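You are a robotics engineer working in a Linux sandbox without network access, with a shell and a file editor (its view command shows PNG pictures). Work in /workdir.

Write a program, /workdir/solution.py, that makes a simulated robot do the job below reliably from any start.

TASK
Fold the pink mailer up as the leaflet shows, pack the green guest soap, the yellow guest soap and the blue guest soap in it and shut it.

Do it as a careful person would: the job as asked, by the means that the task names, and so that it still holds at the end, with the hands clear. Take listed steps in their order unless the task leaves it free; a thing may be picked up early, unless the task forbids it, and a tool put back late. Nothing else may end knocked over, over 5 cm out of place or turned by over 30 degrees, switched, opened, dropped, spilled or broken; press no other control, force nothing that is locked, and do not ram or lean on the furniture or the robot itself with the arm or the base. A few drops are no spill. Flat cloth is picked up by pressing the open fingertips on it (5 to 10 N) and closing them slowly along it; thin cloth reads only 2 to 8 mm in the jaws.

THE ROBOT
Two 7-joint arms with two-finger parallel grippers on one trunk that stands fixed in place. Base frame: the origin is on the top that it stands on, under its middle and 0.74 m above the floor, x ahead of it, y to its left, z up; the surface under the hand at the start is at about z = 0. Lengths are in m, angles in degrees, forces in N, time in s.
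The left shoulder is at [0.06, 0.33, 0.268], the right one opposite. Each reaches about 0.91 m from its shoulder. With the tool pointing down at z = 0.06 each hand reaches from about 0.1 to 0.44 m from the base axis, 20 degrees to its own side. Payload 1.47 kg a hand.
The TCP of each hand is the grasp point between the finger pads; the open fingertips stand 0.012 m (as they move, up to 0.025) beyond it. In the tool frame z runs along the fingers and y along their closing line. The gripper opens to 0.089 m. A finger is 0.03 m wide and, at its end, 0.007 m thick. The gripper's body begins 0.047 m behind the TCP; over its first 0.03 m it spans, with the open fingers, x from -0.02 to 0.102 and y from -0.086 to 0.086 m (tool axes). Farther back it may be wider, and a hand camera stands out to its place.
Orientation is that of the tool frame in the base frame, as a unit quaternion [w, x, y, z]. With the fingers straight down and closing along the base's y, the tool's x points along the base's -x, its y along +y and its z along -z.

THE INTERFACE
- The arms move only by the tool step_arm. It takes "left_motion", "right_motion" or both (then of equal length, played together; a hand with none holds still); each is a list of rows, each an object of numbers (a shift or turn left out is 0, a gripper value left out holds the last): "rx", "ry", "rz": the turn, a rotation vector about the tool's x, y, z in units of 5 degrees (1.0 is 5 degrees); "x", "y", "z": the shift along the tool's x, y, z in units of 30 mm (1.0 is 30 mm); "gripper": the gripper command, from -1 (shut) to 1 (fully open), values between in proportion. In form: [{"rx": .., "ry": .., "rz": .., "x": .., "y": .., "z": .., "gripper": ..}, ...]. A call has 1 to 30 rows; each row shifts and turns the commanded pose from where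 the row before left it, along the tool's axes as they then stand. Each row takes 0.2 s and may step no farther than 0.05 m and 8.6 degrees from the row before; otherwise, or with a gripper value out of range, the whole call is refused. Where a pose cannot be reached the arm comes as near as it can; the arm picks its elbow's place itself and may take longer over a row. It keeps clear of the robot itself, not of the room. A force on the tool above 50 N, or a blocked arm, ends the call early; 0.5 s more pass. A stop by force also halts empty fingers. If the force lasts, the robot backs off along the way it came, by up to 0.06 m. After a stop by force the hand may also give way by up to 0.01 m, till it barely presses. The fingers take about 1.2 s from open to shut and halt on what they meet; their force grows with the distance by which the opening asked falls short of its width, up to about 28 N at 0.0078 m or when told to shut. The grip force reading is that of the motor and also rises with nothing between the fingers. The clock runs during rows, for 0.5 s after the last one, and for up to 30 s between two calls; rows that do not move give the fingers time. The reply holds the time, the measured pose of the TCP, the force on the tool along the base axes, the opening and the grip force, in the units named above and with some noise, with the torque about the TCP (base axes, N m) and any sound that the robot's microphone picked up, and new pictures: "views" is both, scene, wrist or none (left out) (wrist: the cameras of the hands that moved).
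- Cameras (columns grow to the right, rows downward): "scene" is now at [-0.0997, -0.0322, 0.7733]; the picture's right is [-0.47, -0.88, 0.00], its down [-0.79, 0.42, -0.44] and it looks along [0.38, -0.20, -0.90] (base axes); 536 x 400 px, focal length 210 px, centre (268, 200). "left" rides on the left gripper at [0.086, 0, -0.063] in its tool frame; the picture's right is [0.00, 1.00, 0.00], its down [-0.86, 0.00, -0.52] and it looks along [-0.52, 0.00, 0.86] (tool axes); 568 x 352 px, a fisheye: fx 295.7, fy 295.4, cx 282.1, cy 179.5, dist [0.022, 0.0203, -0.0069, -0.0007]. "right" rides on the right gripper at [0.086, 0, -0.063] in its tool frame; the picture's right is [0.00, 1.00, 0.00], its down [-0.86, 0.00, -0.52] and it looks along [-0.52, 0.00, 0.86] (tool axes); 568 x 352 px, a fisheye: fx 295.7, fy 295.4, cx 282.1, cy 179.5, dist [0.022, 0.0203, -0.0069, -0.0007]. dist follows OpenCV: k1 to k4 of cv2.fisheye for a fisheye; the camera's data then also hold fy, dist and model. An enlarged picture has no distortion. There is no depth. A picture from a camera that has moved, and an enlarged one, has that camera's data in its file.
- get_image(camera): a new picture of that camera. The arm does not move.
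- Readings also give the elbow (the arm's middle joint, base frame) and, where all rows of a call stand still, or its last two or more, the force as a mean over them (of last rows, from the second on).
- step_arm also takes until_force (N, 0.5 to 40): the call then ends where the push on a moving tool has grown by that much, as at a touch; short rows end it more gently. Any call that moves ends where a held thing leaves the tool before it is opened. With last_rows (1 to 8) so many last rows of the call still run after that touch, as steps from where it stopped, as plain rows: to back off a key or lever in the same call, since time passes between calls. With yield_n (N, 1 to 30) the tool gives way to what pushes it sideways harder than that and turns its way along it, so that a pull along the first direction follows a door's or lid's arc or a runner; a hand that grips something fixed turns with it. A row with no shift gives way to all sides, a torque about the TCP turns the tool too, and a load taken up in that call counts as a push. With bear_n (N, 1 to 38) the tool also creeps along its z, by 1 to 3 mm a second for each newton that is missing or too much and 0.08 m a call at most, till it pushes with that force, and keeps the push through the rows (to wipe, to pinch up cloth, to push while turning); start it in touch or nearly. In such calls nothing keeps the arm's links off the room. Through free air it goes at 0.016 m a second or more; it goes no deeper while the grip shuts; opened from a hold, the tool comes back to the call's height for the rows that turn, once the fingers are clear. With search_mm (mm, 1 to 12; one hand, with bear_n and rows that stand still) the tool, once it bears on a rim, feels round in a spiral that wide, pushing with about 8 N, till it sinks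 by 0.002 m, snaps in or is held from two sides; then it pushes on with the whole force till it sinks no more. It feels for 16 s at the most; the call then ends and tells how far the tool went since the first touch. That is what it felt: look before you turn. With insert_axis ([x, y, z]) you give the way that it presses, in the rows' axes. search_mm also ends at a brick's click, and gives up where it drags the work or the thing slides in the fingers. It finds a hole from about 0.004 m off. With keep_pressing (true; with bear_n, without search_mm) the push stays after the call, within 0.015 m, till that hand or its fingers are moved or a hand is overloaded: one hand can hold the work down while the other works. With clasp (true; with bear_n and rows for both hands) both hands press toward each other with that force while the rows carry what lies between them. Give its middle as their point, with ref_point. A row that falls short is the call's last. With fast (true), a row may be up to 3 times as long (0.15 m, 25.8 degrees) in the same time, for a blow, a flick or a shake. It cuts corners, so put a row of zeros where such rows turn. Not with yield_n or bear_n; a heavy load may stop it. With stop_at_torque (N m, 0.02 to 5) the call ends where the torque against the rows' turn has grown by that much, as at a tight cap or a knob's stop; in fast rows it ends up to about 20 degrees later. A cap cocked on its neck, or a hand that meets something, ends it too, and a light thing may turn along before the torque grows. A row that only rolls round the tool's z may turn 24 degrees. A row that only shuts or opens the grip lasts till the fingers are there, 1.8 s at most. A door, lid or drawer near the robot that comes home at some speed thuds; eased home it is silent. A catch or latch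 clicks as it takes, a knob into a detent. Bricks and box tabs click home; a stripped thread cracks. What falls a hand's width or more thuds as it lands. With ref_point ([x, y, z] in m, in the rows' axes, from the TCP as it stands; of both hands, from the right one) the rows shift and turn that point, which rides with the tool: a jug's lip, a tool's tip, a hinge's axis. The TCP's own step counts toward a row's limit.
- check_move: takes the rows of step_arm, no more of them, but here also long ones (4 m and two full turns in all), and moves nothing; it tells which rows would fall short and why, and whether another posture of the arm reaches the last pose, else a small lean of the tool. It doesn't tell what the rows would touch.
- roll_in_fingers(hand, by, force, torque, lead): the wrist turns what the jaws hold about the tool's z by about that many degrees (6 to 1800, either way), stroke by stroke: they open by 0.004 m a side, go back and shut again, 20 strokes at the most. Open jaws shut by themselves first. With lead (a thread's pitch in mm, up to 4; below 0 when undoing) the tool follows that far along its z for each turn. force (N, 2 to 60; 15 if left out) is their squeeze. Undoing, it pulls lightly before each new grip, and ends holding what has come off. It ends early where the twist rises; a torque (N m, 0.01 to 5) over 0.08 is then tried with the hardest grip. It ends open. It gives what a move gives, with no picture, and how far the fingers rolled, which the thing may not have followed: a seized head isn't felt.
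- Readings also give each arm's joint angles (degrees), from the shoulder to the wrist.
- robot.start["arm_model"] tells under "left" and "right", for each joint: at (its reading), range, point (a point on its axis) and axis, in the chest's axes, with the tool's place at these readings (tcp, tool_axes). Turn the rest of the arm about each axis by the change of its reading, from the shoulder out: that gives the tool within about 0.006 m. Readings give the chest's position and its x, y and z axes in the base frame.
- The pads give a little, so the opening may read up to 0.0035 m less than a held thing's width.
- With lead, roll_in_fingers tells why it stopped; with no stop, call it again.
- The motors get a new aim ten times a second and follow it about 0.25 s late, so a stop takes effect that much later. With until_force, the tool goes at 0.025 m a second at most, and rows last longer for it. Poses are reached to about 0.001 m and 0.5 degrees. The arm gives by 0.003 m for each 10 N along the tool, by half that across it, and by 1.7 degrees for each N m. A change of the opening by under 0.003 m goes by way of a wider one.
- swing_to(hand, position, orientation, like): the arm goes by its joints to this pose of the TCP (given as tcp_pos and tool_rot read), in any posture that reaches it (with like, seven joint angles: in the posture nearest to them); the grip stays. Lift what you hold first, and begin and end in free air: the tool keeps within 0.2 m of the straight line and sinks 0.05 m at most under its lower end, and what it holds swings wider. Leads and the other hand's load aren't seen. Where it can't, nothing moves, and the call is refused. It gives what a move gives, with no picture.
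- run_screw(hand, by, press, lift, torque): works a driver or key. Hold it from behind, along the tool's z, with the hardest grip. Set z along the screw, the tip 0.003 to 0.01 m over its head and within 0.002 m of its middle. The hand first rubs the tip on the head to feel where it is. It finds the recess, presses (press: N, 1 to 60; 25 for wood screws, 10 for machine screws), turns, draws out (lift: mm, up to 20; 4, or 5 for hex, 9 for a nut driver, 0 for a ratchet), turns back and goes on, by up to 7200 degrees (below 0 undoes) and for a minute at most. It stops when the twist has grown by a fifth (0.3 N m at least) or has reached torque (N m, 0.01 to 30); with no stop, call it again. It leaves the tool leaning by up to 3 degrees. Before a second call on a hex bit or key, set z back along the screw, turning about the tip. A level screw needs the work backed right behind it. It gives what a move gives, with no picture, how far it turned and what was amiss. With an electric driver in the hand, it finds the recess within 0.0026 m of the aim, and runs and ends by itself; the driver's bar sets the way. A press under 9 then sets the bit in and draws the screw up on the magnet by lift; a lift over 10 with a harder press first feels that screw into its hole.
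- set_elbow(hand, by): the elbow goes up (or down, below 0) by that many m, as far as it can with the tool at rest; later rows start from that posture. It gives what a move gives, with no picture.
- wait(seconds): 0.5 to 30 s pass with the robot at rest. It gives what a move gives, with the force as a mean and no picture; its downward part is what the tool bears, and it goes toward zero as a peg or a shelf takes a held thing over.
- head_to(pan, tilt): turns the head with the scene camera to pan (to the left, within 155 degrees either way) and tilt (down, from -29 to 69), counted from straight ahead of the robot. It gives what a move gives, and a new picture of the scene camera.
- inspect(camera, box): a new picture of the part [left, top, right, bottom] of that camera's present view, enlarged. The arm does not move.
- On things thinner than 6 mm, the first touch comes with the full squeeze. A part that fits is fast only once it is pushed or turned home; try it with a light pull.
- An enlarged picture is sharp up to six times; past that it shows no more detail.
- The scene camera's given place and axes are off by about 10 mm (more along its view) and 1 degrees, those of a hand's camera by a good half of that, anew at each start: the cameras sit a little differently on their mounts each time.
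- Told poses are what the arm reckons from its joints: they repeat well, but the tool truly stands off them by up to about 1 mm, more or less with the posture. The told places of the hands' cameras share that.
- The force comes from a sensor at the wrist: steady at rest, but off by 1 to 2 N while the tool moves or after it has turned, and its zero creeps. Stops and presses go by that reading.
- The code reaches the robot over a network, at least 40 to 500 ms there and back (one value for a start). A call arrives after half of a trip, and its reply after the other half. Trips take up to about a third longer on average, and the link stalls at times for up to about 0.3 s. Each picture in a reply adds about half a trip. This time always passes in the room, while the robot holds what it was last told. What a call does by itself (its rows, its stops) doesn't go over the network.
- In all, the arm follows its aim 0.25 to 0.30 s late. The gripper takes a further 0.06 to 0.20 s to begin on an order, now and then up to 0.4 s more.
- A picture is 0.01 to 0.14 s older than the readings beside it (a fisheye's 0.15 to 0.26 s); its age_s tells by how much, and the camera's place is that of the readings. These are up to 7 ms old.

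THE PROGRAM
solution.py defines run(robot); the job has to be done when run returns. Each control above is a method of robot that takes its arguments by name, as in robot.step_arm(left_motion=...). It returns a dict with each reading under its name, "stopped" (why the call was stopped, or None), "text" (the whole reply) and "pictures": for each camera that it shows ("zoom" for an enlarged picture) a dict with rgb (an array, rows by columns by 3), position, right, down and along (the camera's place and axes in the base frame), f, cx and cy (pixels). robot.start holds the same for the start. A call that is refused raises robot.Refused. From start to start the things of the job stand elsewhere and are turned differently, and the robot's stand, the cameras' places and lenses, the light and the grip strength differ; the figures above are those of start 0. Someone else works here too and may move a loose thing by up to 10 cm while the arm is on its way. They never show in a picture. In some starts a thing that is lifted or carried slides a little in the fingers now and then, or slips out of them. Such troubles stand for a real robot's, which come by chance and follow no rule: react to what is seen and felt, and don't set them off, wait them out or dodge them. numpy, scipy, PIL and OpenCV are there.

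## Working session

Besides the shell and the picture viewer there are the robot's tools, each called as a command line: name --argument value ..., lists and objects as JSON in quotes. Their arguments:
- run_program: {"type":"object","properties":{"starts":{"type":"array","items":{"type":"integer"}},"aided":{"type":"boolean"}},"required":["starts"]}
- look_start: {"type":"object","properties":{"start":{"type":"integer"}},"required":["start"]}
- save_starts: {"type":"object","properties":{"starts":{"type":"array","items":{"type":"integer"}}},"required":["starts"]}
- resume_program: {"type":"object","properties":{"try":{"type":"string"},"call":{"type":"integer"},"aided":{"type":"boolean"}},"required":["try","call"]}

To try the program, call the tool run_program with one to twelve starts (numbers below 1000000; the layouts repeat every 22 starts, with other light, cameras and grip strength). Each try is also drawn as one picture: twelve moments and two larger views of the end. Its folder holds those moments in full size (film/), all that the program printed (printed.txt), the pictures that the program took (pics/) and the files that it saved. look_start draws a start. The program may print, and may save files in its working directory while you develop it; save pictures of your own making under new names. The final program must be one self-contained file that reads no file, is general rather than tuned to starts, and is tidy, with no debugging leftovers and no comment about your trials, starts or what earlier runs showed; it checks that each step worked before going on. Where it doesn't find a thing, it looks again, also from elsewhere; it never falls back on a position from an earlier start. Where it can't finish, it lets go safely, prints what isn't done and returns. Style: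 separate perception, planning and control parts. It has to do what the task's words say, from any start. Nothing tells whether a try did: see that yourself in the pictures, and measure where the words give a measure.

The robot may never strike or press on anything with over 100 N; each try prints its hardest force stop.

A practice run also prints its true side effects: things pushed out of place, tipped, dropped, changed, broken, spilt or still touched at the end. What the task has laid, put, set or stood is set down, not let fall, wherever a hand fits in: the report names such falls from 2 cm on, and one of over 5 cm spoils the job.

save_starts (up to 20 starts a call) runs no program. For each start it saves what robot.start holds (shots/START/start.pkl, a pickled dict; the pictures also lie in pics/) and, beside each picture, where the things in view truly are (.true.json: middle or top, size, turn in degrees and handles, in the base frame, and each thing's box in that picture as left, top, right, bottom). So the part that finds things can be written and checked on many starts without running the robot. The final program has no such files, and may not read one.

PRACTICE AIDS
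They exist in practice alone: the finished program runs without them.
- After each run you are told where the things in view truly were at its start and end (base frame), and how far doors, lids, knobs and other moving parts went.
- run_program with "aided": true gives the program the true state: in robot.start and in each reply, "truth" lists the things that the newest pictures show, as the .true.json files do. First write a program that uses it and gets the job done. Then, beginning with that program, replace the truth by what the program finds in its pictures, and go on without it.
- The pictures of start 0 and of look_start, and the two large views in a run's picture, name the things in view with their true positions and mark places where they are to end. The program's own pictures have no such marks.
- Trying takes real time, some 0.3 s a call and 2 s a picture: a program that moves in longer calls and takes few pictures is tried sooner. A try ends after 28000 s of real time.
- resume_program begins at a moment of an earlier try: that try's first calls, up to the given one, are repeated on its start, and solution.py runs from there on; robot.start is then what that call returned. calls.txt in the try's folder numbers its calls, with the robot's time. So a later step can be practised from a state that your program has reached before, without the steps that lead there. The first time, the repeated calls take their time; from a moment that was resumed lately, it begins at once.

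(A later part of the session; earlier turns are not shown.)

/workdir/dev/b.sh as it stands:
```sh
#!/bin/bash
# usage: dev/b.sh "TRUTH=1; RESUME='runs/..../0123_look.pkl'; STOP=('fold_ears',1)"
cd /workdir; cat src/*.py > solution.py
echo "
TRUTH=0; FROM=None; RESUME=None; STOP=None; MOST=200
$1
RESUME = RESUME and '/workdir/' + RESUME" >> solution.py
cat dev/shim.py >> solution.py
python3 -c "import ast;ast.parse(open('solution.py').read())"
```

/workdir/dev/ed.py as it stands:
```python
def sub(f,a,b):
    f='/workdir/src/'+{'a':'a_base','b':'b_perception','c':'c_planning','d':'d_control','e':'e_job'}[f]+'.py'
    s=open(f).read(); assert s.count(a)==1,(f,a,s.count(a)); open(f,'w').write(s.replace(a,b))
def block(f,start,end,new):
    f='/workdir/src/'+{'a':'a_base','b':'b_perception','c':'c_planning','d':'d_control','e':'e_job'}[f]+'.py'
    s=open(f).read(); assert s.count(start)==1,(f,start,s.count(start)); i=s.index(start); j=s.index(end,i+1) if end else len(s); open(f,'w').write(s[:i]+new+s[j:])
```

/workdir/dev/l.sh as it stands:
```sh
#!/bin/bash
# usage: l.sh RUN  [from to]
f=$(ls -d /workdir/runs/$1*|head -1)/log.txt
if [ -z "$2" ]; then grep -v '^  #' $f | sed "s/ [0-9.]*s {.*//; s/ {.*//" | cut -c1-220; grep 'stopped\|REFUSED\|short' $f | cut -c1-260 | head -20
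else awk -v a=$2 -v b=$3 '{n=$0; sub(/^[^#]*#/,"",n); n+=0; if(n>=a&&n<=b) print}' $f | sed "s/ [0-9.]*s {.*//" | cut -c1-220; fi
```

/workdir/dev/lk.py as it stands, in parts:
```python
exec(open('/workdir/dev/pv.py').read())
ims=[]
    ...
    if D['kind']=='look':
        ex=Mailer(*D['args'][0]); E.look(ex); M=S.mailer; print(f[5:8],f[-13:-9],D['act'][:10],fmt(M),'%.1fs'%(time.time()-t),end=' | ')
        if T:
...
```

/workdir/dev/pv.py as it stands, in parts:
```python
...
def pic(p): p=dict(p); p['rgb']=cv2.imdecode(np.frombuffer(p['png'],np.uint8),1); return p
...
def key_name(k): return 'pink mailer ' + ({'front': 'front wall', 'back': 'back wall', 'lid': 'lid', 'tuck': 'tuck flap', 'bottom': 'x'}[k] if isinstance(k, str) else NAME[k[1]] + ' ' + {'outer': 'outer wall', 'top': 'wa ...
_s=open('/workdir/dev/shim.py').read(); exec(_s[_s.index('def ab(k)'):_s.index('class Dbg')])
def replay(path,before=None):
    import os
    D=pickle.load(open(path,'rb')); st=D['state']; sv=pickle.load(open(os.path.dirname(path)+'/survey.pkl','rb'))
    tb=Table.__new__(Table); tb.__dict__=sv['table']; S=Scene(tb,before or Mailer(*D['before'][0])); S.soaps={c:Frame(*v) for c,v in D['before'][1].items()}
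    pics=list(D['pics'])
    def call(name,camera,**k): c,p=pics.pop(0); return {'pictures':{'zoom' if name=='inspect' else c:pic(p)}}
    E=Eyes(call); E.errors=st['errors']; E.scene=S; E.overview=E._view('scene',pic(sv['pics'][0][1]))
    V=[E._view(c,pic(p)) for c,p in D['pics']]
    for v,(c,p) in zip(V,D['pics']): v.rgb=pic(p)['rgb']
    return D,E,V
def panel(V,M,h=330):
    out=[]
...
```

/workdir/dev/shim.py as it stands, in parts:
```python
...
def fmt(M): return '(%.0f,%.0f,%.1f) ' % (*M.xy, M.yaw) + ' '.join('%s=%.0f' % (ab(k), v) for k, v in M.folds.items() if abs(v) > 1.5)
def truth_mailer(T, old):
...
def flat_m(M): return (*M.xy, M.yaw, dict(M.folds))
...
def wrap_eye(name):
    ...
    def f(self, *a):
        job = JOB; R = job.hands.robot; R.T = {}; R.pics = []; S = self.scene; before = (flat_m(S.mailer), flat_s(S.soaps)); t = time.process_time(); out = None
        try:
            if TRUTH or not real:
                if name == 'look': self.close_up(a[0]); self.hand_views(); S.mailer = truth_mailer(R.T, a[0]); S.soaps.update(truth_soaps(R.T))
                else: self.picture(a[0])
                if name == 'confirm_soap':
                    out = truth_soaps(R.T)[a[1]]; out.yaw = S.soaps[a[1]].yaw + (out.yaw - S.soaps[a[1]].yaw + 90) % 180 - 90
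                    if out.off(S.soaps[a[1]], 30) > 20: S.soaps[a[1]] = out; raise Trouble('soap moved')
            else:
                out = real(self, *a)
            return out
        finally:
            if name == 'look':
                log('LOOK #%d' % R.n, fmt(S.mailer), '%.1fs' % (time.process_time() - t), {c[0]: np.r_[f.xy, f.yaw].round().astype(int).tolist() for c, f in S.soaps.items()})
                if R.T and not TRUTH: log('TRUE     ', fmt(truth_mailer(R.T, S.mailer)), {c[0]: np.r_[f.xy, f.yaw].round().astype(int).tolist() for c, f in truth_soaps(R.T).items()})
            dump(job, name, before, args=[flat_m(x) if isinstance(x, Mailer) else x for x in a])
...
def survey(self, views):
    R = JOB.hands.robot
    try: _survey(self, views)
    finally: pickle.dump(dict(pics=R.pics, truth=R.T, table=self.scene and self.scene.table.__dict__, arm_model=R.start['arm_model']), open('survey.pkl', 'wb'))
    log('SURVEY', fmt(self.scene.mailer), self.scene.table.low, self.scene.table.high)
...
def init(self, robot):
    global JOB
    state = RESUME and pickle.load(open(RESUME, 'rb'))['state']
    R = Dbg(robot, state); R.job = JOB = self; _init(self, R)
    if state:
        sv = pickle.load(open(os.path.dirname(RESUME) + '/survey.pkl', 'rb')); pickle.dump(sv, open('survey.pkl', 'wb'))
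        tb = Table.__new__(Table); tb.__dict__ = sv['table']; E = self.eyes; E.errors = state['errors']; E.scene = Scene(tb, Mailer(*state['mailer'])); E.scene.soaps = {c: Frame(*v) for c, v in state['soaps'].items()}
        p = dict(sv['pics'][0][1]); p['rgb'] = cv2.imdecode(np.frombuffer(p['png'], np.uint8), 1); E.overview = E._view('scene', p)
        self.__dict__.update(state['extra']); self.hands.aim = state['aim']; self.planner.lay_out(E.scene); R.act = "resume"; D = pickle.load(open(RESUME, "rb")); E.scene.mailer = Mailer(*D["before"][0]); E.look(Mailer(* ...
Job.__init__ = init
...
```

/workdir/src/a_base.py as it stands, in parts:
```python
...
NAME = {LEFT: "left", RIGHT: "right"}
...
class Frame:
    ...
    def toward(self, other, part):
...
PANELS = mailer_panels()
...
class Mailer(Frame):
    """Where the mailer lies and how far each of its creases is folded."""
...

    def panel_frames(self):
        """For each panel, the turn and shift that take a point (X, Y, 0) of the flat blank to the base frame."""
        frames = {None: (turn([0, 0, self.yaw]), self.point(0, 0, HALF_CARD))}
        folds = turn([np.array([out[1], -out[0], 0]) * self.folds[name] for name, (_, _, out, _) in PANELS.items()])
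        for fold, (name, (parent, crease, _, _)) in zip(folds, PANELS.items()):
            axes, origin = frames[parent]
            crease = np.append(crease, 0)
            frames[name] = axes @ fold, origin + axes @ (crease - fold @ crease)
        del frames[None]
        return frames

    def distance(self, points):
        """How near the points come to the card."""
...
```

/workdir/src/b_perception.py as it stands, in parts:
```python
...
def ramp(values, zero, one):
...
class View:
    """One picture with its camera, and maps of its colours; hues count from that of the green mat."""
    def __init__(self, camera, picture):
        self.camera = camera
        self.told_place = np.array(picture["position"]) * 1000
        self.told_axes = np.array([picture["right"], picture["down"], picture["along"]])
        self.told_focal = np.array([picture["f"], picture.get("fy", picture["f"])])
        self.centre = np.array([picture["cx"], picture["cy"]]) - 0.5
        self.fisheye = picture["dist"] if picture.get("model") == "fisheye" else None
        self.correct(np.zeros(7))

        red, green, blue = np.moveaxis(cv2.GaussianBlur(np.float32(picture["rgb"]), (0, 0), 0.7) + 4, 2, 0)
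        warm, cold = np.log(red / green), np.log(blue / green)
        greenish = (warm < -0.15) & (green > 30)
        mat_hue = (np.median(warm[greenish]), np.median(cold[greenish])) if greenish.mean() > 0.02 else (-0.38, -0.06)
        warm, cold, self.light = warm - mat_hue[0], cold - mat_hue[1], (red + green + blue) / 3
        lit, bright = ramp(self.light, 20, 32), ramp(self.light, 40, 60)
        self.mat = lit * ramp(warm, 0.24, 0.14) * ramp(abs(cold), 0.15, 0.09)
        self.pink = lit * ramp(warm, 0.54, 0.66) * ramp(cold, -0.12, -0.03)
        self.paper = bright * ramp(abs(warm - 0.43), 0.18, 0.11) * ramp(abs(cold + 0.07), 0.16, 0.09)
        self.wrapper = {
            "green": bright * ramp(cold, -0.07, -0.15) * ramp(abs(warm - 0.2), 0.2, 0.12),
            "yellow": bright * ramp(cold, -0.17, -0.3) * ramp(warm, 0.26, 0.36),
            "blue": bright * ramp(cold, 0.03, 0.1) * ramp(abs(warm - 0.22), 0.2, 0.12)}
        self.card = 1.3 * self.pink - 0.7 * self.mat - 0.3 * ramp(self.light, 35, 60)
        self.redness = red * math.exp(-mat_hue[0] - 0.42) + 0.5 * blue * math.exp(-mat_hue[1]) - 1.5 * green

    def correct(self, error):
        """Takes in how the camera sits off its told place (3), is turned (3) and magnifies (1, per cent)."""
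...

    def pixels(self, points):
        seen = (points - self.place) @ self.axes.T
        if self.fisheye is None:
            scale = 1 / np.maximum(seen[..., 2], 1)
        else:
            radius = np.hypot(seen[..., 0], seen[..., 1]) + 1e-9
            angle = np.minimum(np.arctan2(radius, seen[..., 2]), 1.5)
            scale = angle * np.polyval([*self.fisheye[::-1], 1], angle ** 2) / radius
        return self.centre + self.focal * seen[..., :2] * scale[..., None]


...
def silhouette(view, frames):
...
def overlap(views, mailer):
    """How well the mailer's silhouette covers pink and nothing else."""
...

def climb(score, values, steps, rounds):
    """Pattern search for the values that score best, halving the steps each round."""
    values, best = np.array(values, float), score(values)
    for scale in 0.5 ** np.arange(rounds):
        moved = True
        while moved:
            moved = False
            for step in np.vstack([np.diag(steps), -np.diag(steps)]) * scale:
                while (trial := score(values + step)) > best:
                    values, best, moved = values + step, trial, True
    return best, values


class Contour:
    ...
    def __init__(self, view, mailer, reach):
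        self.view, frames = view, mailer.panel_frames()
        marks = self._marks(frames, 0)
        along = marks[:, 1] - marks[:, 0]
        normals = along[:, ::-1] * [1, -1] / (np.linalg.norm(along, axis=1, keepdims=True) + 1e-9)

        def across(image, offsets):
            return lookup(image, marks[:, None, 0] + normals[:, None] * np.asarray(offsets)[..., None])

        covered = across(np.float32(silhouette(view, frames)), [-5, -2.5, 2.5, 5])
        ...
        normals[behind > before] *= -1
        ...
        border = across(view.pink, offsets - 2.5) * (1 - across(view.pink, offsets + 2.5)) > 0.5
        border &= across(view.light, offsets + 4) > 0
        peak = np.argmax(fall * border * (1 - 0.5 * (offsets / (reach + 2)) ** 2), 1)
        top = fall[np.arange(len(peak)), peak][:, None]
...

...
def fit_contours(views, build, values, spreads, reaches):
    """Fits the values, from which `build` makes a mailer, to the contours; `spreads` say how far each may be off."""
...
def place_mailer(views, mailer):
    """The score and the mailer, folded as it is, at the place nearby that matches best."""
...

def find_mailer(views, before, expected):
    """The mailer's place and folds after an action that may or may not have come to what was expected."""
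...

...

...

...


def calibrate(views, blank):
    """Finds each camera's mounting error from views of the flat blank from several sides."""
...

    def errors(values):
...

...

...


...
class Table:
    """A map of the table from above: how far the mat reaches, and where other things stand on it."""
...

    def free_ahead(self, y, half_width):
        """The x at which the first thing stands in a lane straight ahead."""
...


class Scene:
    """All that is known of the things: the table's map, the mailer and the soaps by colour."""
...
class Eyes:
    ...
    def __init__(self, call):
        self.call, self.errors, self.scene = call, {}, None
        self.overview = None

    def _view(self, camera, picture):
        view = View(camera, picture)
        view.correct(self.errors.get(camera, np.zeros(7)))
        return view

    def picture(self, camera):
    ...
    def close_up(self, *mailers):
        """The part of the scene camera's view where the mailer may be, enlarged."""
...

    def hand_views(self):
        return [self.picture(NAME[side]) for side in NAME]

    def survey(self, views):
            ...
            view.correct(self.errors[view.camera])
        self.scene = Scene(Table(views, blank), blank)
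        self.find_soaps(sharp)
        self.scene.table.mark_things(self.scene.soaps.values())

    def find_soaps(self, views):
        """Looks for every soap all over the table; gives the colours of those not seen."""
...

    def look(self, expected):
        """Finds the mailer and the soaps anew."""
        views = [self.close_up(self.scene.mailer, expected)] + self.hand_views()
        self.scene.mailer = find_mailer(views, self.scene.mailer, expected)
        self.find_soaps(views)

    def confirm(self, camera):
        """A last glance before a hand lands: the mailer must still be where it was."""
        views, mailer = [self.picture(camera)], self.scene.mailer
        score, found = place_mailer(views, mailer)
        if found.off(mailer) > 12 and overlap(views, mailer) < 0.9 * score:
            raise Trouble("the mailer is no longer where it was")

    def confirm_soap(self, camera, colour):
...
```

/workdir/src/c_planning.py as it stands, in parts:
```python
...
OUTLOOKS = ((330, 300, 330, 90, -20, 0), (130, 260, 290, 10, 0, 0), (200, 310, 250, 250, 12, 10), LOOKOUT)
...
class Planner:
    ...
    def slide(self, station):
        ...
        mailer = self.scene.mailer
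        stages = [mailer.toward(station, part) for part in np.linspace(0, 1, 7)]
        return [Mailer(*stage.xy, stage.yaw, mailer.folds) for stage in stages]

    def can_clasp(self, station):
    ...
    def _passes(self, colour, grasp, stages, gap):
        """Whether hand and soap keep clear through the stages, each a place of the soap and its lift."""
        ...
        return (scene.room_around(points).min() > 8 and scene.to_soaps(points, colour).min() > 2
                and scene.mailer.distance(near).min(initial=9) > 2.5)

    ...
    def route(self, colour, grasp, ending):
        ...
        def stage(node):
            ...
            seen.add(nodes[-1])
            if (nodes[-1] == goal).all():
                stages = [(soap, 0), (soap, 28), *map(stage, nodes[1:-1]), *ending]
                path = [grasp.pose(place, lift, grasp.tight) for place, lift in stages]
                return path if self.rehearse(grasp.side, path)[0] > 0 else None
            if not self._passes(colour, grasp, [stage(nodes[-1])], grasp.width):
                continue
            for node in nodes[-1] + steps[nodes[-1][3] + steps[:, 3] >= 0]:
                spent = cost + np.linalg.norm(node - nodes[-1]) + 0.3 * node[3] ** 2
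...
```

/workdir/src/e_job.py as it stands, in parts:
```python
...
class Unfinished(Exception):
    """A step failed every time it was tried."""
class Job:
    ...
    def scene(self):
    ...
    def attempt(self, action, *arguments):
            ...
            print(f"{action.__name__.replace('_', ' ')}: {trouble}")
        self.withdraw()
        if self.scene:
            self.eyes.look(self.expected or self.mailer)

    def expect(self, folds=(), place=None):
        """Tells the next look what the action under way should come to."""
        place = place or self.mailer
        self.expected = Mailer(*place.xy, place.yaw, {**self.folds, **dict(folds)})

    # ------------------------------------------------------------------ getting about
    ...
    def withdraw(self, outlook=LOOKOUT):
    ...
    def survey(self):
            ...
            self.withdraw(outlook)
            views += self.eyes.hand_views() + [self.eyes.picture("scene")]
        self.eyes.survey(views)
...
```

```bash
cd /workdir && python3 - <<'E'
import sys; sys.path.insert(0,'dev')
from ed import *
sub('a','''    def panel_frames(self):''','''    def moved(self, place):
        return Mailer(*place.xy, place.yaw, self.folds)

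    def folded(self, folds):
        return Mailer(*self.xy, self.yaw, {**self.folds, **dict(folds)})

    def panel_frames(self):''')
sub('b','''        self.redness =''','''        self.telling = np.ones_like(self.card)
        self.redness =''')
sub('b','''    def pixels(self, points):''','''    def projection(self):
        return np.array([[self.focal[0], 0, self.centre[0]], [0, self.focal[1], self.centre[1]], [0, 0, 1]]) @ self.axes

    def discount(self, earlier, blank):
        """Sets aside what was pink and no part of the blank in an earlier view from here, as the leaflet's drawings."""
        beside = cv2.dilate(silhouette(earlier, blank.panel_frames()), np.ones((11, 11))) == 0
        decoys = cv2.dilate(np.float32(beside & (earlier.pink > 0.5)), np.ones((3, 3)))
        self.telling = 1 - cv2.warpPerspective(decoys, self.projection() @ np.linalg.inv(earlier.projection()),
                                               self.card.shape[::-1])
        self.card = np.minimum(self.card, self.telling)

    def pixels(self, points):''')
sub('b','''        border &= across(view.light, offsets + 4) > 0
''','''        border &= across(view.telling, offsets - 1) * across(view.telling, offsets + 4) > 0.5
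''')
sub('b','''        warm, cold, self.light = warm - mat_hue[0], cold - mat_hue[1], (red + green + blue) / 3
        lit, bright = ramp(self.light, 20, 32), ramp(self.light, 40, 60)''','''        warm, cold, light = warm - mat_hue[0], cold - mat_hue[1], (red + green + blue) / 3
        lit, bright = ramp(light, 20, 32), ramp(light, 40, 60)''')
sub('b','ramp(self.light, 35, 60)','ramp(light, 35, 60)')
sub('b','''def climb(score''','''def likeness(views, mailer):
    """The overlap as a share of the most that it could be."""
    frames = mailer.panel_frames()
    return overlap(views, mailer) / (500 + sum(view.telling[silhouette(view, frames) > 0].sum() for view in views))


def climb(score''')
block('b','def find_mailer(','def calibrate','''def search_mailer(views, shapes, spots):
    """The mailer's rough place: near where one of its possible shapes lies, or at any of the spots."""
    guesses = [shape.moved(place) for shape in shapes for place in shapes]
    elsewhere = [Mailer(*spot, shapes[0].yaw, shapes[0].folds) for spot in spots]
    starts = [max(group, key=lambda guess: overlap(views, guess)) for group in (guesses, elsewhere)]
    return max((place_mailer(views, start) for start in starts), key=lambda found: found[0])[1]


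def read_folds(views, before, expected):
    """The mailer's exact place and folds after an action that may or may not have come to what was expected."""
    worked = [name for name in PANELS if expected.folds[name] != before.folds[name]]

    def score(mailer):
        surprises = {name: abs(fold - expected.folds[name]) for name, fold in mailer.folds.items()}
        return overlap(views, mailer) - sum(by if name in worked else 3 * by + 150 for name, by in surprises.items() if by)

    def scan(mailer, names, step):
        for name in names:
            folds = [mailer.folds[name], expected.folds[name], *range(-12, 121, step)]
            mailer = max((mailer.folded({name: fold}) for fold in folds), key=score)
        return place_mailer(views, mailer)[1]

    def build(values):
        return Mailer(*values[:3], zip(creased, values[3:]))

    mailer = max((scan(shape, worked, 6) for shape in (expected, before)), key=score)
    mailer = scan(scan(mailer, list(PANELS)[1:], 12), worked, 3)
    creased = [name for name in PANELS if abs(mailer.folds[name]) > 3.5 or name in worked or name == "lid"]
    sure = [name not in (*worked, "front", "back", "lid") and mailer.folds[name] == before.folds[name] for name in creased]
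    return build(fit_contours(views, build, [*mailer.xy, mailer.yaw, *map(mailer.folds.get, creased)],
                              np.array([8, 8, 3, *np.where(sure, 1.5, 6)]), (5, 3, 3)))


''')
sub('b','''    def free_ahead(''','''    def free_spots(self, spacing):
        every = np.s_[::spacing // self.CELL, ::spacing // self.CELL]
        return self.CELLS[every][np.minimum(self.inset, self.to_thing)[every] > 20]

    def free_ahead(''')
sub('b','''        self.overview = None

    def _view(self, camera, picture):
        view = View(camera, picture)
        view.correct(self.errors.get(camera, np.zeros(7)))
''','''        self.overview, self.backdrops = None, []

    def _view(self, camera, picture):
        view = View(camera, picture)
        view.correct(self.errors.get(camera, np.zeros(7)))
        for earlier, blank in self.backdrops:
            if np.linalg.norm(view.place - earlier.place) < 5:
                view.discount(earlier, blank)
''')
sub('b','''        self.scene = Scene(Table(views, blank), blank)
''','''        self.scene, self.backdrops = Scene(Table(views, blank), blank), [(view, blank) for view in views[-3:]]
''')
block('b','    def look(self','    def confirm(self','''    def look(self, expected):
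        """Finds the mailer and the soaps anew; tells whether the mailer was recognised."""
        views, shapes = self.all_views(), (expected, self.scene.mailer)
        place = search_mailer(views, shapes, self.scene.table.free_spots(64))
        expected, before = (shape.moved(place) for shape in shapes)
        sharp = views[:2] + [self.close_up(before, expected)]
        found = read_folds(sharp, before, expected)
        self.find_soaps(sharp)
        if likeness(sharp, found) > 0.55:
            self.scene.mailer = found
        return self.scene.mailer is found

''')
sub('b','''    def hand_views(self):
        return [self.picture(NAME[side]) for side in NAME]
''','''    def all_views(self):
        return [self.picture(camera) for camera in (*NAME.values(), "scene")]
''')
sub('e','''            views += self.eyes.hand_views() + [self.eyes.picture("scene")]''','''            views += self.eyes.all_views()''')
sub('e','''self.eyes.hand_views() + [self.eyes.picture("scene")]''','''self.eyes.all_views()''')
sub('e','''        self.withdraw()
        if self.scene:
            self.eyes.look(self.expected or self.mailer)
''','''        for outlook in OUTLOOKS[::-1]:
            self.withdraw(outlook)
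            if not self.scene or self.eyes.look(self.expected or self.mailer):
                return
        raise Unfinished("finding the mailer again")
''')
sub('e','''        place = place or self.mailer
        self.expected = Mailer(*place.xy, place.yaw, {**self.folds, **dict(folds)})
''','''        self.expected = self.mailer.moved(place or self.mailer).folded(folds)
''')
sub('c','''        stages = [mailer.toward(station, part) for part in np.linspace(0, 1, 7)]
        return [Mailer(*stage.xy, stage.yaw, mailer.folds) for stage in stages]
''','''        return [mailer.moved(mailer.toward(station, part)) for part in np.linspace(0, 1, 7)]
''')
sub('c','''and scene.mailer.distance(near).min(initial=9) > 2.5)''','''and (scene.mailer.distance(near) > np.where(near[:, 2] > 20, 11, 2.5)).all())''')
sub('c','''            if (nodes[-1] == goal).all():
''','''            way = [stage(nodes[-1]), stage(np.mean(nodes[-2:], 0))]
            if len(nodes) > 1 and not self._passes(colour, grasp, way, grasp.width):
                continue
            if (nodes[-1] == goal).all():
''')
sub('c','''            if not self._passes(colour, grasp, [stage(nodes[-1])], grasp.width):
                continue
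''','')
E
sed -i 's/self.close_up(a\[0\]); self.hand_views(); S.mailer/self.all_views(); out = True; S.mailer/' dev/shim.py
python3 - <<'E'
s=open('/workdir/dev/shim.py').read()
s=s.replace("""        self.__dict__.update(state['extra']);""","""        def pc(p): p = dict(p); p['rgb'] = cv2.imdecode(np.frombuffer(p['png'], np.uint8), 1); return p
        V = [E._view(c, pc(p)) for c, p in sv['pics'][-4:-1]]; blank = Mailer(*sv['blank']) if 'blank' in sv else truth_mailer(sv['truth'], Mailer(0, 0, 0)); E.backdrops = [(v, blank) for v in V]
        self.__dict__.update(state['extra']);""")
s=s.replace("table=self.scene and self.scene.table.__dict__,","table=self.scene and self.scene.table.__dict__, blank=self.scene and flat_m(self.scene.mailer),")
open('/workdir/dev/shim.py','w').write(s)
s=open('/workdir/dev/pv.py').read()
s=s.replace("""    pics=list(D['pics'])
""","""    if D['kind']=='look' and len(D['pics'])==3: D['pics']=D['pics'][1:]+D['pics'][:1]*2
    pics=list(D['pics'])
""").replace("""    V=[E._view(c,pic(p)) for c,p in D['pics']]
""","""    blank=Mailer(*sv['blank']) if 'blank' in sv else truth_mailer(sv['truth'],Mailer(0,0,0)); E.backdrops=[(E._view(c,pic(p)),blank) for c,p in sv['pics'][-4:-1]]
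    V=[E._view(c,pic(p)) for c,p in D['pics']]
""").replace("    return D,E,V\n","    return D,E,(V[:2]+V[3:] if len(V)==4 else V)\n")
open('/workdir/dev/pv.py','w').write(s)
s=open('/workdir/dev/lk.py').read()
s=s.replace("D['act'][:10],fmt(M),","D['act'][:10],fmt(M) if len(sys.argv)<7 or not T else '','%.2f'%likeness(V,M),")
open('/workdir/dev/lk.py','w').write(s)
E
python3 dev/lk.py $(ls runs/065*/0[1-3]*_look.pkl | tail -5) runs/069*/*_look.pkl runs/070*/*_look.pkl runs/075*/*_look.pkl runs/076*/05[35]*_look.pkl
```

```text
065 0182 clasp  0.88 1.4s | [0.7 1. ] 0.1  g2/-1 y1/-1 b1/-1
065 0205 raise_lid  0.88 1.7s | [0.9 0.7] 0.2  g2/-1 y2/-1 b0/-4
065 0220 clasp  0.96 1.4s | [0.3 0.7] 0.2  g2/0 y2/-2 b1/-1
065 0238 stand_lid  0.94 1.4s | [0.3 0.6] 0.3  g3/-1 y2/-1 b0/0
065 0253 carry  0.96 1.4s | [0.5 0.9] 0.2  g2/-1 y2/-1 b1/-3
069 0357 resume  0.94 1.8s | [-0.1  1.1] -0.0  g3/-1 y2/-1 b0/-2
069 0378 lift_side  0.94 1.9s | [-0.2  1.1] 0.1  g2/-2 y2/-1 b0/-4
069 0404 lock_side  0.94 1.7s | [0.2 0.5] 0.0 lI+4 g2/-1 y2/-1 b0/0
069 0429 lock_side  0.93 1.4s | [0.2 1.2] 0.0 lI+29 g2/-1 y2/-1 b0/0
069 0454 lock_side  0.94 1.5s | [0.2 1.1] -0.2 lI-20 g2/-1 y1/-1 b0/0
070 0381 resume  0.94 1.6s | [-0.1  1.2] 0.1  g2/-1 y1/0 b0/-4
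070 0398 fold_back  0.94 2.0s | [0.2 0.8] 0.1 T-2 g2/0 y1/-1 b1/-2
070 0410 fold_ears  0.93 1.4s | [0.1 0.5] 0.2 L-5 T+22 rBE-2 g2/-1 y1/-1 b0/-3
070 0423 fold_ears  0.93 1.5s | [-0.1  0.8] 0.0 L-19 T+42 rBE-4 rW-3 g2/-1 y2/-1 b1/0
070 0434 carry  0.94 1.4s | [-0.1  0.8] 0.0 L-6 T+24 rBE-3 rW-3 g2/-1 y2/-1 b1/0
070 0445 carry  0.93 1.4s | [-0.1  0.7] 0.0 L-4 T+15 rBE-3 rW-6 g2/-1 y2/-1 b0/-1
070 0456 carry  0.94 1.4s | [-0.1  0.7] 0.0 L-4 T+15 rBE-3 rW-6 g2/0 y2/-1 b1/0
070 0467 carry  0.93 0.9s | [-0.1  0.7] 0.0 T-2 rBE-3 rW-45 g2/-1 y2/-1 b1/0
070 0478 carry  0.92 1.0s | [-0.1  0.7] 0.0 rBE-2 rW-45 g2/-1 y2/-1 b1/0
070 0489 carry  0.93 1.5s | [0.4 0.2] 0.2 L-9 rBE-3 rW-3 g2/-1 y2/-1 b1/0
070 0502 carry  0.92 1.5s | [ 0.1 -0. ] 0.3 L-31 T+58 rBE-5 rW-4 g2/-1 y2/-1 b1/0
075 0478 resume  0.94 1.7s | [0.5 0.5] 0.0 L+3 g2/-1 y2/-1 b0/-2
075 0501 lift_side  0.94 1.7s | [0.4 0.6] 0.2 L+3 lI-2 g2/-1 y2/-1 b1/-4
075 0523 lock_side  0.61 2.2s | [-609.4   13. ] -13.2 L+7 lI-3 rFE-10 rBE-10 rO+136 rT+124 rI+90 g2/0 y2/-1 b1/-3
076 0532 lock_side  0.94 2.3s | [0.5 0.7] 0.3 B-7 L+14 T-13 lI-3 rT+3 g2/-1 y1/-1 b0/-2
076 0554 pack_next  0.92 1.5s | [ 0.7 -0.3] 0.1 B-2 L+4 lW+3 lI-3 rW-4 rT+3 rI-4 g16/-56 y1/-3 b0/-1
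```

```bash
cd /workdir && python3 dev/lk.py runs/076*/0532_look.pkl runs/070*/0410_look.pkl runs/069*/0429_look.pkl runs/069*/0454_look.pkl
```

```text
076 0532 lock_side (256,53,-89.6) F=91 B=81 L=14 T=-12 lFE=90 lBE=90 lO=89 lT=87 lI=90 rFE=90 rBE=91 rO=89 rT=88 rI=90 0.94 2.6s | [0.5 0.7] 0.3 B-7 L+14 T-13 lI-3 rT+3 g2/-1 y1/-1 b0/-2
070 0410 fold_ears (258,-57,-86.8) F=89 B=93 L=44 T=21 lFE=95 lO=9 rFE=-13 rBE=-12 0.93 1.4s | [0.1 0.5] 0.2 L-5 T+22 rBE-2 g2/-1 y1/-1 b0/-3
069 0429 lock_side (250,-56,-90.0) F=90 B=87 L=8 lFE=27 lBE=90 lI=30 rFE=-13 rBE=-9 0.93 1.1s | [0.2 1.2] 0.0 lI+29 g2/-1 y2/-1 b0/0
069 0454 lock_side (249,-57,-89.9) F=90 B=87 L=7 lFE=27 lBE=90 lO=12 lT=26 lI=-19 rFE=-12 rBE=-9 0.94 1.0s | [0.2 1.1] -0.2 lI-20 g2/-1 y1/-1 b0/0
```

View /tmp/m.png

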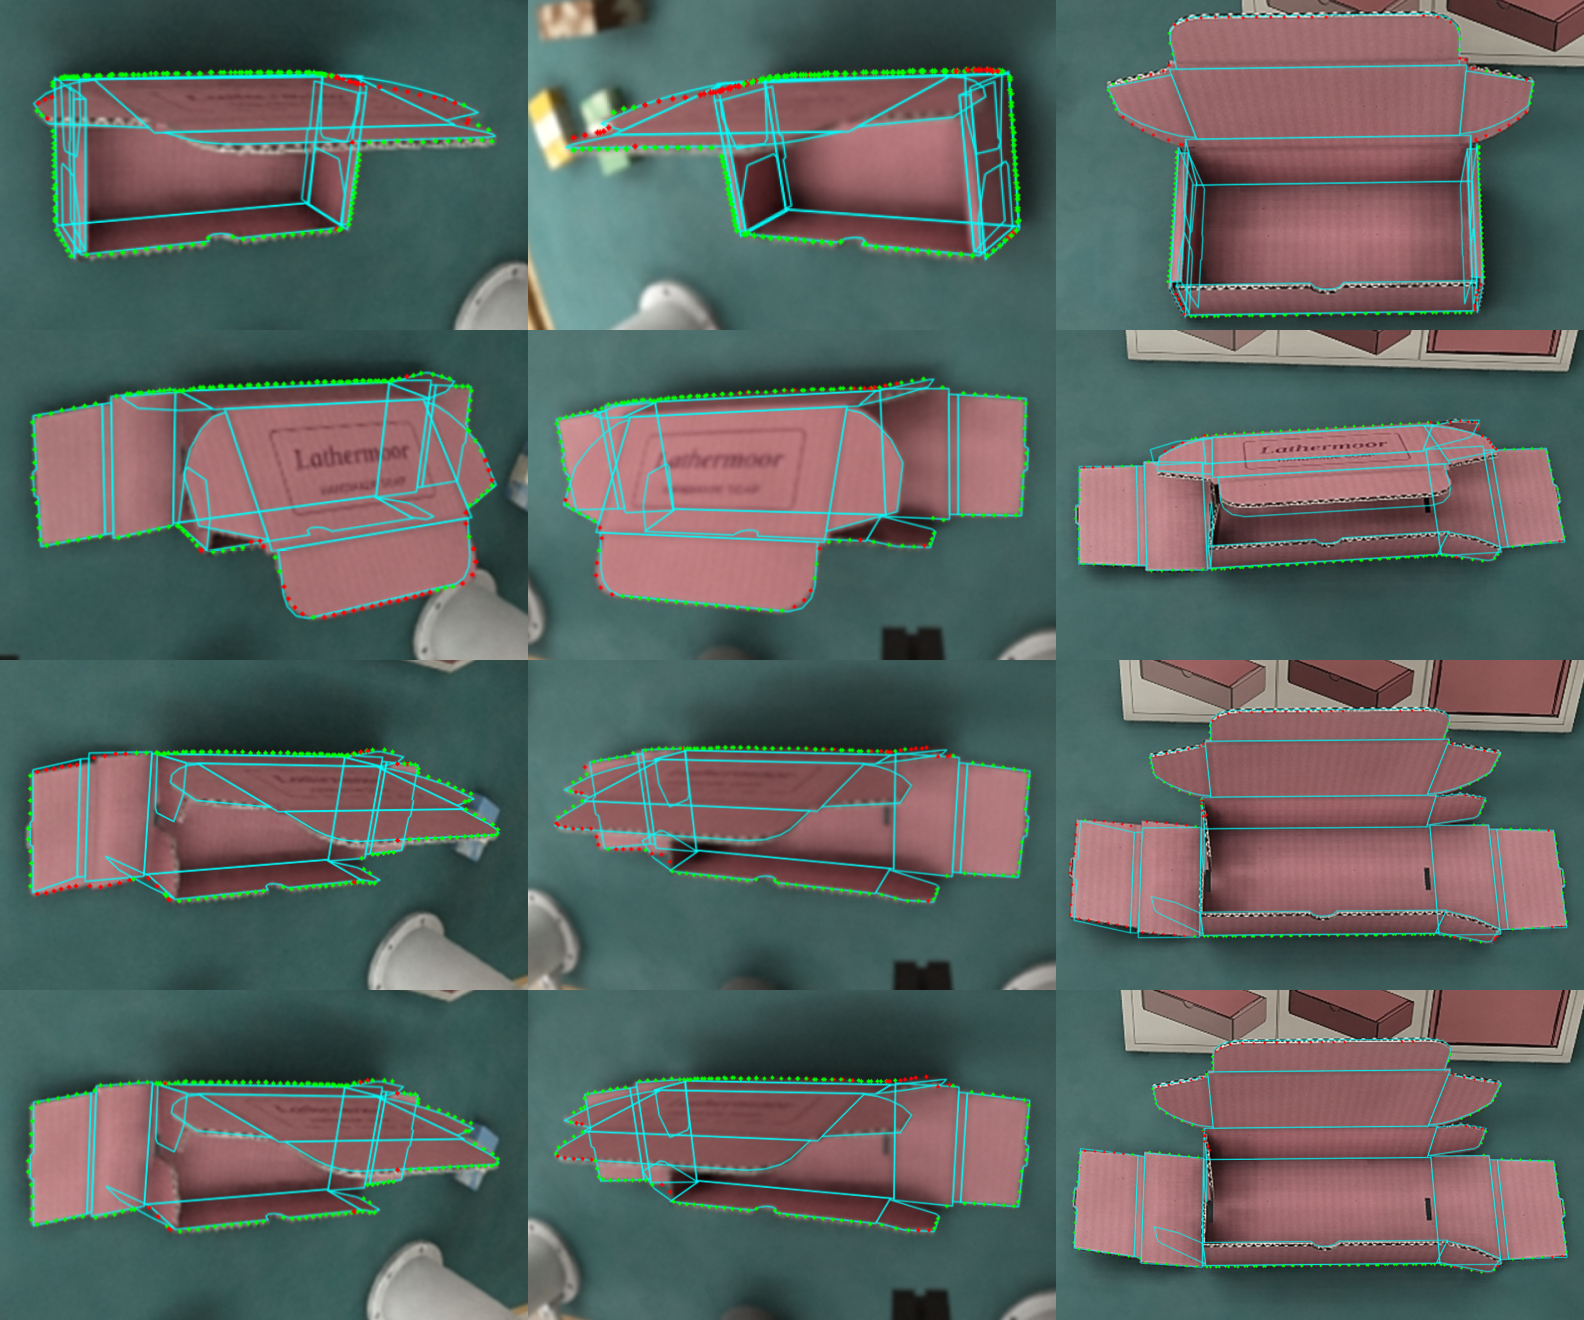

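```bash
cd /workdir && python3 - <<'E'
import sys; sys.path.insert(0,'dev')
from ed import *
block('b','def read_folds(','def calibrate','''def read_folds(views, before, expected):
    """The mailer's exact place and folds after an action that may or may not have come to what was expected."""
    loose = [name for name in PANELS if expected.folds[name] != before.folds[name] or name == "lid"]

    def score(mailer):
        surprises = {name: min(abs(fold - expected.folds[name]), abs(fold - before.folds[name]) + 15)
                     for name, fold in mailer.folds.items()}
        return overlap(views, mailer) - sum(3 * by + 200 * (name not in loose) for name, by in surprises.items() if by)

    def scan(mailer, names):
        for name in names:
            folds = [mailer.folds[name], expected.folds[name], before.folds[name], *range(-6, 121, 12)]
            for step in (6, 3, 1.5, 0):
                mailer = max((mailer.folded({name: fold}) for fold in folds), key=score)
                folds = mailer.folds[name] + np.array([0, -step, step])
        return place_mailer(views, mailer)[1]

    def build(values):
        return Mailer(*values[:3], zip(creased, values[3:]))

    mailer = scan(max((scan(shape, loose) for shape in (expected, before)), key=score), list(PANELS)[1:])
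    creased = [name for name in PANELS if abs(mailer.folds[name]) > 3.5]
    sure = [name not in (*loose, "front", "back") and mailer.folds[name] == before.folds[name] for name in creased]
    return build(fit_contours(views, build, [*mailer.xy, mailer.yaw, *map(mailer.folds.get, creased)],
                              np.array([8, 8, 3, *np.where(sure, 1.5, 6)]), (5, 3, 3)))


''')
sub('b','likeness(sharp, found) > 0.55','likeness(sharp, found) > 0.7')
E
sed -i "s/,' '.join('%s%.0f\/%.0f'%(c\[0\].*/,end='')/" dev/lk.py
python3 dev/lk.py $(ls runs/065*/0[1-3]*_look.pkl | tail -5) runs/06[6-9]*/*_look.pkl runs/070*/04[0-3]*_look.pkl runs/07[125]*/*_look.pkl runs/076*/05[35]*_look.pkl | grep -v resume
```

```text
065 0182 clasp  0.88 1.7s | [0.7 1. ] 0.1 
065 0205 raise_lid  0.88 1.7s | [0.9 0.7] 0.2 
065 0220 clasp  0.96 1.6s | [0.1 0.7] 0.2 B+5 L-6
065 0238 stand_lid  0.94 1.7s | [0.3 0.6] 0.3 
065 0253 carry  0.96 1.6s | [0.5 0.9] 0.2 
066 0273 lift_front  0.96 1.7s | [0.1 0.5] 0.1 
066 0293 fold_front  0.95 1.8s | [0.2 0.5] 0.1 
066 0308 carry  0.95 1.7s | [-0.   0.7] 0.2 
066 0327 fold_back  0.94 1.8s | [0.3 1. ] 0.0 
066 0354 fold_ears  0.93 2.2s | [-0.1  1.2] -0.0 
066 0375 lift_side  0.94 1.8s | [-0.  1.] 0.2 
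066 0383 lock_side  0.93 1.4s | [0.1 1.1] 0.2 
066 0391 lock_side  0.93 1.4s | [0.  1.1] 0.2 
066 0399 lock_side  0.93 1.3s | [0.  1.1] 0.2 Traceback (most recent call last):
  File "/workdir/dev/lk.py", line 6, in <module>
    ex=Mailer(*D['args'][0]); E.look(ex); M=S.mailer; print(f[5:8],f[-13:-9],D['act'][:10],fmt(M) if len(sys.argv)<7 or not T else '','%.2f'%likeness(V,M),'%.1fs'%(time.time()-t),end=' | ')
                              ~~~~~~^^^^
  File "/workdir/src/b_perception.py", line 403, in look
    views, shapes = self.all_views(), (expected, self.scene.mailer)
                    ~~~~~~~~~~~~~~^^
  File "/workdir/src/b_perception.py", line 381, in all_views
    return [self.picture(camera) for camera in (*NAME.values(), "scene")]
            ~~~~~~~~~~~~^^^^^^^^
  File "/workdir/src/b_perception.py", line 366, in picture
    return self._view(camera, self.call("get_image", camera=camera)["pictures"][camera])
                              ~~~~~~~~~~~~~~~~~~~~~~~~~~~~~~~~~~~~~~~~~~~~~~~~~^^^^^^^^
KeyError: 'left'
```

```bash
cd /workdir && python3 - <<'E'
import sys; sys.path.insert(0,'dev')
from ed import *
sub('b','if abs(mailer.folds[name]) > 3.5]','if abs(mailer.folds[name]) > 3.5 or name == "lid"]')
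E
python3 dev/lk.py runs/065*/0220_look.pkl runs/069*/*_look.pkl runs/070*/04[0-3]*_look.pkl runs/07[125]*/*_look.pkl runs/076*/05[35]*_look.pkl | grep -v resume; dev/b.sh "RESUME='runs/076_start16/0532_look.pkl'; MOST=18"
```

```text
065 0220 clasp  0.96 1.8s | [0.3 0.7] 0.2 
069 0378 lift_side  0.94 1.9s | [-0.2  1.2] 0.1 
069 0404 lock_side  0.94 2.1s | [0.1 0.5] 0.1 L+3 lI+4
069 0429 lock_side  0.94 1.7s | [0.2 1.2] 0.0 L+3
069 0454 lock_side  0.93 1.7s | [0.2 1.1] -0.2 
070 0410 fold_ears  0.94 1.6s | [0.1 0.5] 0.2 L-2 rBE-2
070 0423 fold_ears  0.93 1.6s | [-0.1  0.8] 0.0 L-2 rBE-3 rW-45
070 0434 carry  0.92 1.2s | [-0.1  0.8] 0.1 L-2 rBE-3 rW-45
071 0409 lock_side  0.94 1.9s | [0.2 1. ] 0.1 L+11 rBE+2
071 0435 lock_side  0.94 2.0s | [0.3 1. ] -0.0 lT-2
071 0451 carry  0.93 1.7s | [0.2 0.4] 0.1 rBE+2
071 0475 fold_ears  0.93 1.8s | [0.5 0.5] 0.0 
071 0495 lift_side  0.94 1.7s | [0.4 0.3] 0.0 L+3 lI-2
071 0523 lock_side  0.94 2.0s | [0.4 1. ] 0.2 L+3 lI-2
071 0548 lock_side  0.94 2.0s | [0.8 0.4] -0.2 L+3 lI-3 rT-7 rI+11
071 0575 lock_side  0.94 2.0s | [0.6 0.4] -0.2 L+3 lT+2 lI-4 rT-12 rI+15
072 0499 lift_side  0.94 1.8s | [0.4 0.3] -0.3 L+3 lI-2
072 0524 lock_side  0.94 2.1s | [0.3 0.2] -0.1 L+3 lI-3
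072 0549 lock_side  0.94 2.0s | [0.4 0.3] 0.0 L+3 lI-3 rT-8 rI+10
072 0574 lock_side  0.94 2.0s | [0.5 0.9] 0.6 L+3 lI-3 rT-12 rI+15
075 0501 lift_side  0.94 1.8s | [0.4 0.6] 0.2 L+3 lI-2
075 0523 lock_side  -0.98 1.9s | [-134.7 -168.7] 14.8 L+7 lI-3 rFE-4 rBE-4 rO+108 rT+16
076 0532 lock_side  0.94 2.1s | [0.4 0.7] 0.3 lI-3 rW+2 rT+3
076 0554 pack_next  0.92 1.8s | [ 0.8 -0.3] 0.1 lI-3 rW-4 rT+3 rI-4
```

resume_program --try "076_start16" --call 532 --aided true

```text
start 16: the program ran to its end; ended at 1756 s after 237 calls; force stops 0; side effects: none; picture: runs/077_start16/film.png
truly, at the start (base frame, m): pink mailer middle [0.143, -0.045, 0.002], turned -88.0 degrees; green guest soap middle [0.342, 0.171, 0.01], turned -135.0 degrees; pink mailer inside top [0.147, -0.045, 0.003], turned -88.0 degrees; yellow guest soap middle [0.182, 0.256, 0.01], turned 6.0 degrees; blue guest soap middle [0.217, -0.326, 0.01], turned 120.0 degrees; mailer leaflet middle [0.503, -0.093, 0.133], turned -92.0 degrees; coffee soap bar middle [0.378, 0.33, 0.029], turned -92.0 degrees; pink mailer right lid wing middle [0.303, -0.15, 0.002], turned to 0.0 degrees (shut 90.0, open 0.0); pink mailer left lid wing middle [0.294, 0.072, 0.002], turned to 0.0 degrees (shut 90.0, open 0.0); pink mailer right back ear middle [0.225, -0.164, 0.002], turned to 0.0 degrees (shut 90.0, open 0.0); pink mailer tuck flap middle [0.371, -0.036, 0.002], turned to -0.0 degrees (shut 90.0, open 0.0); pink mailer lid middle [0.298, -0.039, 0.002], turned to -0.0 degrees (shut 90.0, open 0.0); pink mailer back wall middle [0.222, -0.042, 0.002], turned to -0.0 degrees (shut 90.0, open 0.0); pink mailer left back ear middle [0.215, 0.08, 0.002], turned to 0.0 degrees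 (shut 90.0, open 0.0); pink mailer right outer wall middle [0.149, -0.175, 0.002], turned to -0.0 degrees (shut 90.0, open 0.0); pink mailer right wall top middle [0.15, -0.205, 0.002], turned to 0.0 degrees (shut 90.0, open 0.0)
truly, at the end (base frame, m): pink mailer middle [0.255, 0.053, 0.002], turned -90.0 degrees; green guest soap middle [0.272, 0.356, 0.01], turned 13.0 degrees; pink mailer inside top [0.259, 0.053, 0.003], turned -90.0 degrees; yellow guest soap middle [0.277, 0.455, 0.01], turned -162.0 degrees; blue guest soap middle [0.227, -0.39, 0.01], turned 159.0 degrees; pink mailer tuck flap middle [0.312, 0.053, 0.177], turned to 1.2 degrees (shut 90.0, open 0.0); pink mailer left lid wing middle [0.31, 0.164, 0.105], turned to 0.0 degrees (shut 90.0, open 0.0); pink mailer right lid wing middle [0.31, -0.058, 0.105], turned to 1.5 degrees (shut 90.0, open 0.0); pink mailer lid middle [0.31, 0.053, 0.104], turned to -0.1 degrees (shut 90.0, open 0.0); pink mailer left wall top middle [0.255, 0.153, 0.055], turned to 86.0 degrees (shut 90.0, open 0.0); pink mailer left outer wall middle [0.255, 0.157, 0.028], turned to 89.5 degrees (shut 90.0, open 0.0); pink mailer left inner wall middle [0.255, 0.149, 0.029], turned to 93.2 degrees (shut 90.0, open 0.0); coffee soap bar middle [0.378, 0.33, 0.029], turned -92.0 degrees; pink mailer right wall top middle [0.256, -0.047, 0.055], turned to 84.7 degrees (shut 90.0, open 0.0); mailer leaflet middle [0.503, -0.093, 0.133], turned -92.0 degrees; pink mailer back wall middle [0.308, 0.053, 0.028], turned to 88.3 degrees (shut 90.0, open 0.0)
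truly, parts that move: pink mailer right lid wing turns from 90 (shut) to 0 (open) degrees: 0 at the start, -0.1 to 1.5 on the way, 1.5 at the end; pink mailer left lid wing turns from 90 (shut) to 0 (open) degrees: 0 at the start, 0 to 0 on the way, 0 at the end; pink mailer right back ear turns from 90 (shut) to 0 (open) degrees: 0 at the start, 0 to 100.1 on the way, 89.9 at the end; pink mailer tuck flap turns from 90 (shut) to 0 (open) degrees: -0 at the start, -0 to 1.4 on the way, 1.2 at the end; pink mailer lid turns from 90 (shut) to 0 (open) degrees: -0 at the start, -0.1 to 7.4 on the way, -0.1 at the end; pink mailer back wall turns from 90 (shut) to 0 (open) degrees: -0 at the start, -0 to 89 on the way, 88.3 at the end; pink mailer left back ear turns from 90 (shut) to 0 (open) degrees: 0 at the start, 0 to 0 on the way, 0 at the end; pink mailer right outer wall turns from 90 (shut) to 0 (open) degrees: -0 at the start, -0 to 90.8 on the way, 89.5 at the end
pack next: stopped in row 8 (right hand): the held thing left the tool; the commanded pose is now the measured one
pack next: the blue soap is no longer where it was
pack next: stopped in row 8 (right hand): the held thing left the tool; the commanded pose is now the measured one
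Not done, nor anything after it: packing the soaps: green, yellow, blue.
```

```bash
cd /workdir && dev/l.sh 077 | sed 's/[lr][FB]E=9[01] //g'
```

```text
LOOK #536 (256,53,-89.6) F=91 B=88 lO=89 lT=87 lI=90 rW=3 rO=89 rT=88 rI=90
TRUE      (255,53,-89.9) F=91 B=88 lO=90 lT=86 lI=93 rO=89 rT=85 rI=90
ACT #536 pack_next [1]
LOOK #556 (256,53,-89.7) F=91 B=89 lO=89 lT=87 lI=90 rO=89 rT=88 rI=90
TRUE      (255,53,-89.9) F=91 B=88 lO=90 lT=86 lI=93 rO=89 rT=85 rI=90
ACT #556 pack_next [1]
TROUBLE stopped in row 8 (right hand): the held thing left the tool; the commanded pose is now the measured one [('pack_next', 1742), ('park_one', 1730), ('move_soap', 1761), ('set_down', 1399), ('move', 1338)]
LOOK #573 (256,53,-89.7) F=91 B=89 lO=89 lT=87 lI=90 rO=89 rT=87 rI=90
TRUE      (255,53,-89.9) F=91 B=88 lO=90 lT=86 lI=93 rO=89 rT=85 rI=90
ACT #573 pack_next [1]
LOOK #593 (256,53,-89.7) F=91 B=89 lO=89 lT=87 lI=90 rO=89 rT=87 rI=90
TRUE      (255,53,-89.9) F=91 B=88 lO=90 lT=86 lI=93 rO=89 rT=85 rI=90
ACT #593 pack_next [1]
LOOK #615 (256,53,-89.7) F=91 B=89 lO=89 lT=87 lI=90 rO=89 rT=87 rI=90
TRUE      (255,53,-89.9) F=91 B=88 lO=90 lT=86 lI=93 rO=89 rT=85 rI=90
ACT #615 pack_next [1]
LOOK #635 (256,53,-89.7) F=91 B=89 lO=89 lT=87 lI=90 rO=89 rT=87 rI=90
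TRUE      (255,53,-89.9) F=91 B=88 lO=90 lT=86 lI=93 rO=89 rT=85 rI=90
ACT #635 pack_next [1]
LOOK #656 (256,53,-89.7) F=91 B=89 lO=89 lT=87 lI=90 rO=89 rT=87 rI=90
TRUE      (255,53,-89.9) F=91 B=88 lO=90 lT=86 lI=93 rO=89 rT=85 rI=90
ACT #656 pack_next [1]
LOOK #677 (256,53,-89.7) F=91 B=89 lO=89 lT=87 lI=90 rO=89 rT=87 rI=90
TRUE      (255,53,-89.9) F=91 B=88 lO=90 lT=86 lI=93 rO=89 rT=85 rI=90
ACT #677 pack_next [1]
LOOK #698 (256,53,-89.7) F=91 B=89 lO=89 lT=86 lI=90 rO=89 rT=87 rI=90
TRUE      (255,53,-89.9) F=91 B=88 lO=90 lT=86 lI=93 rO=89 rT=85 rI=90
ACT #698 pack_next [1]
LOOK #719 (256,53,-89.7) F=91 B=89 lO=89 lT=86 lI=90 rO=89 rT=86 rI=90
TRUE      (255,53,-89.9) F=91 B=88 lO=90 lT=86 lI=93 rO=89 rT=85 rI=90
ACT #719 pack_next [1]
TROUBLE the blue soap is no longer where it was [('pack_next', 1742), ('park_one', 1730), ('move_soap', 1755), ('f', 1905), ('confirm_soap', 729)]
LOOK #730 (256,53,-89.7) F=91 B=88 lO=89 lT=86 lI=90 rO=89 rT=86 rI=90
TRUE      (255,53,-89.9) F=91 B=88 lO=90 lT=86 lI=93 rO=89 rT=85 rI=90
ACT #730 pack_next [1]
LOOK #751 (256,53,-89.7) F=91 B=89 lO=89 lT=86 lI=90 rO=89 rT=86 rI=90
TRUE      (255,53,-89.9) F=91 B=88 lO=90 lT=86 lI=93 rO=89 rT=85 rI=90
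ACT #751 pack_next [1]
TROUBLE stopped in row 8 (right hand): the held thing left the tool; the commanded pose is now the measured one [('pack_next', 1742), ('park_one', 1730), ('move_soap', 1761), ('set_down', 1399), ('move', 1338)]
LOOK #768 (256,53,-89.7) F=91 B=89 lBE=89 lO=89 lT=86 lI=90 rO=89 rT=86 rI=90
TRUE      (255,53,-89.9) F=91 B=88 lBE=89 lO=90 lT=86 lI=93 rO=89 rT=85 rI=90
  #564 step_ t1279 l[-186.7,50.1,329.9] F[-2,0,2] g0.0 r[446.4,-20.6,38.2] F[0,1,0] g37.5 stopped in row 8 (right hand): the held thing left the tool; the commanded pose is now the measured one
TROUBLE stopped in row 8 (right hand): the held thing left the tool; the commanded pose is now the measured one [('pack_next', 1742), ('park_one', 1730), ('move_soap', 1761), ('set_down', 1399), ('move', 1338)]
  #759 step_ t1739 l[-186.7,50.2,329.9] F[-2,0,1] g0.0 r[447.2,-20.2,37.9] F[0,2,1] g39.6 stopped in row 8 (right hand): the held thing left the tool; the commanded pose is now the measured one
TROUBLE stopped in row 8 (right hand): the held thing left the tool; the commanded pose is now the measured one [('pack_next', 1742), ('park_one', 1730), ('move_soap', 1761), ('set_down', 1399), ('move', 1338)]
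```

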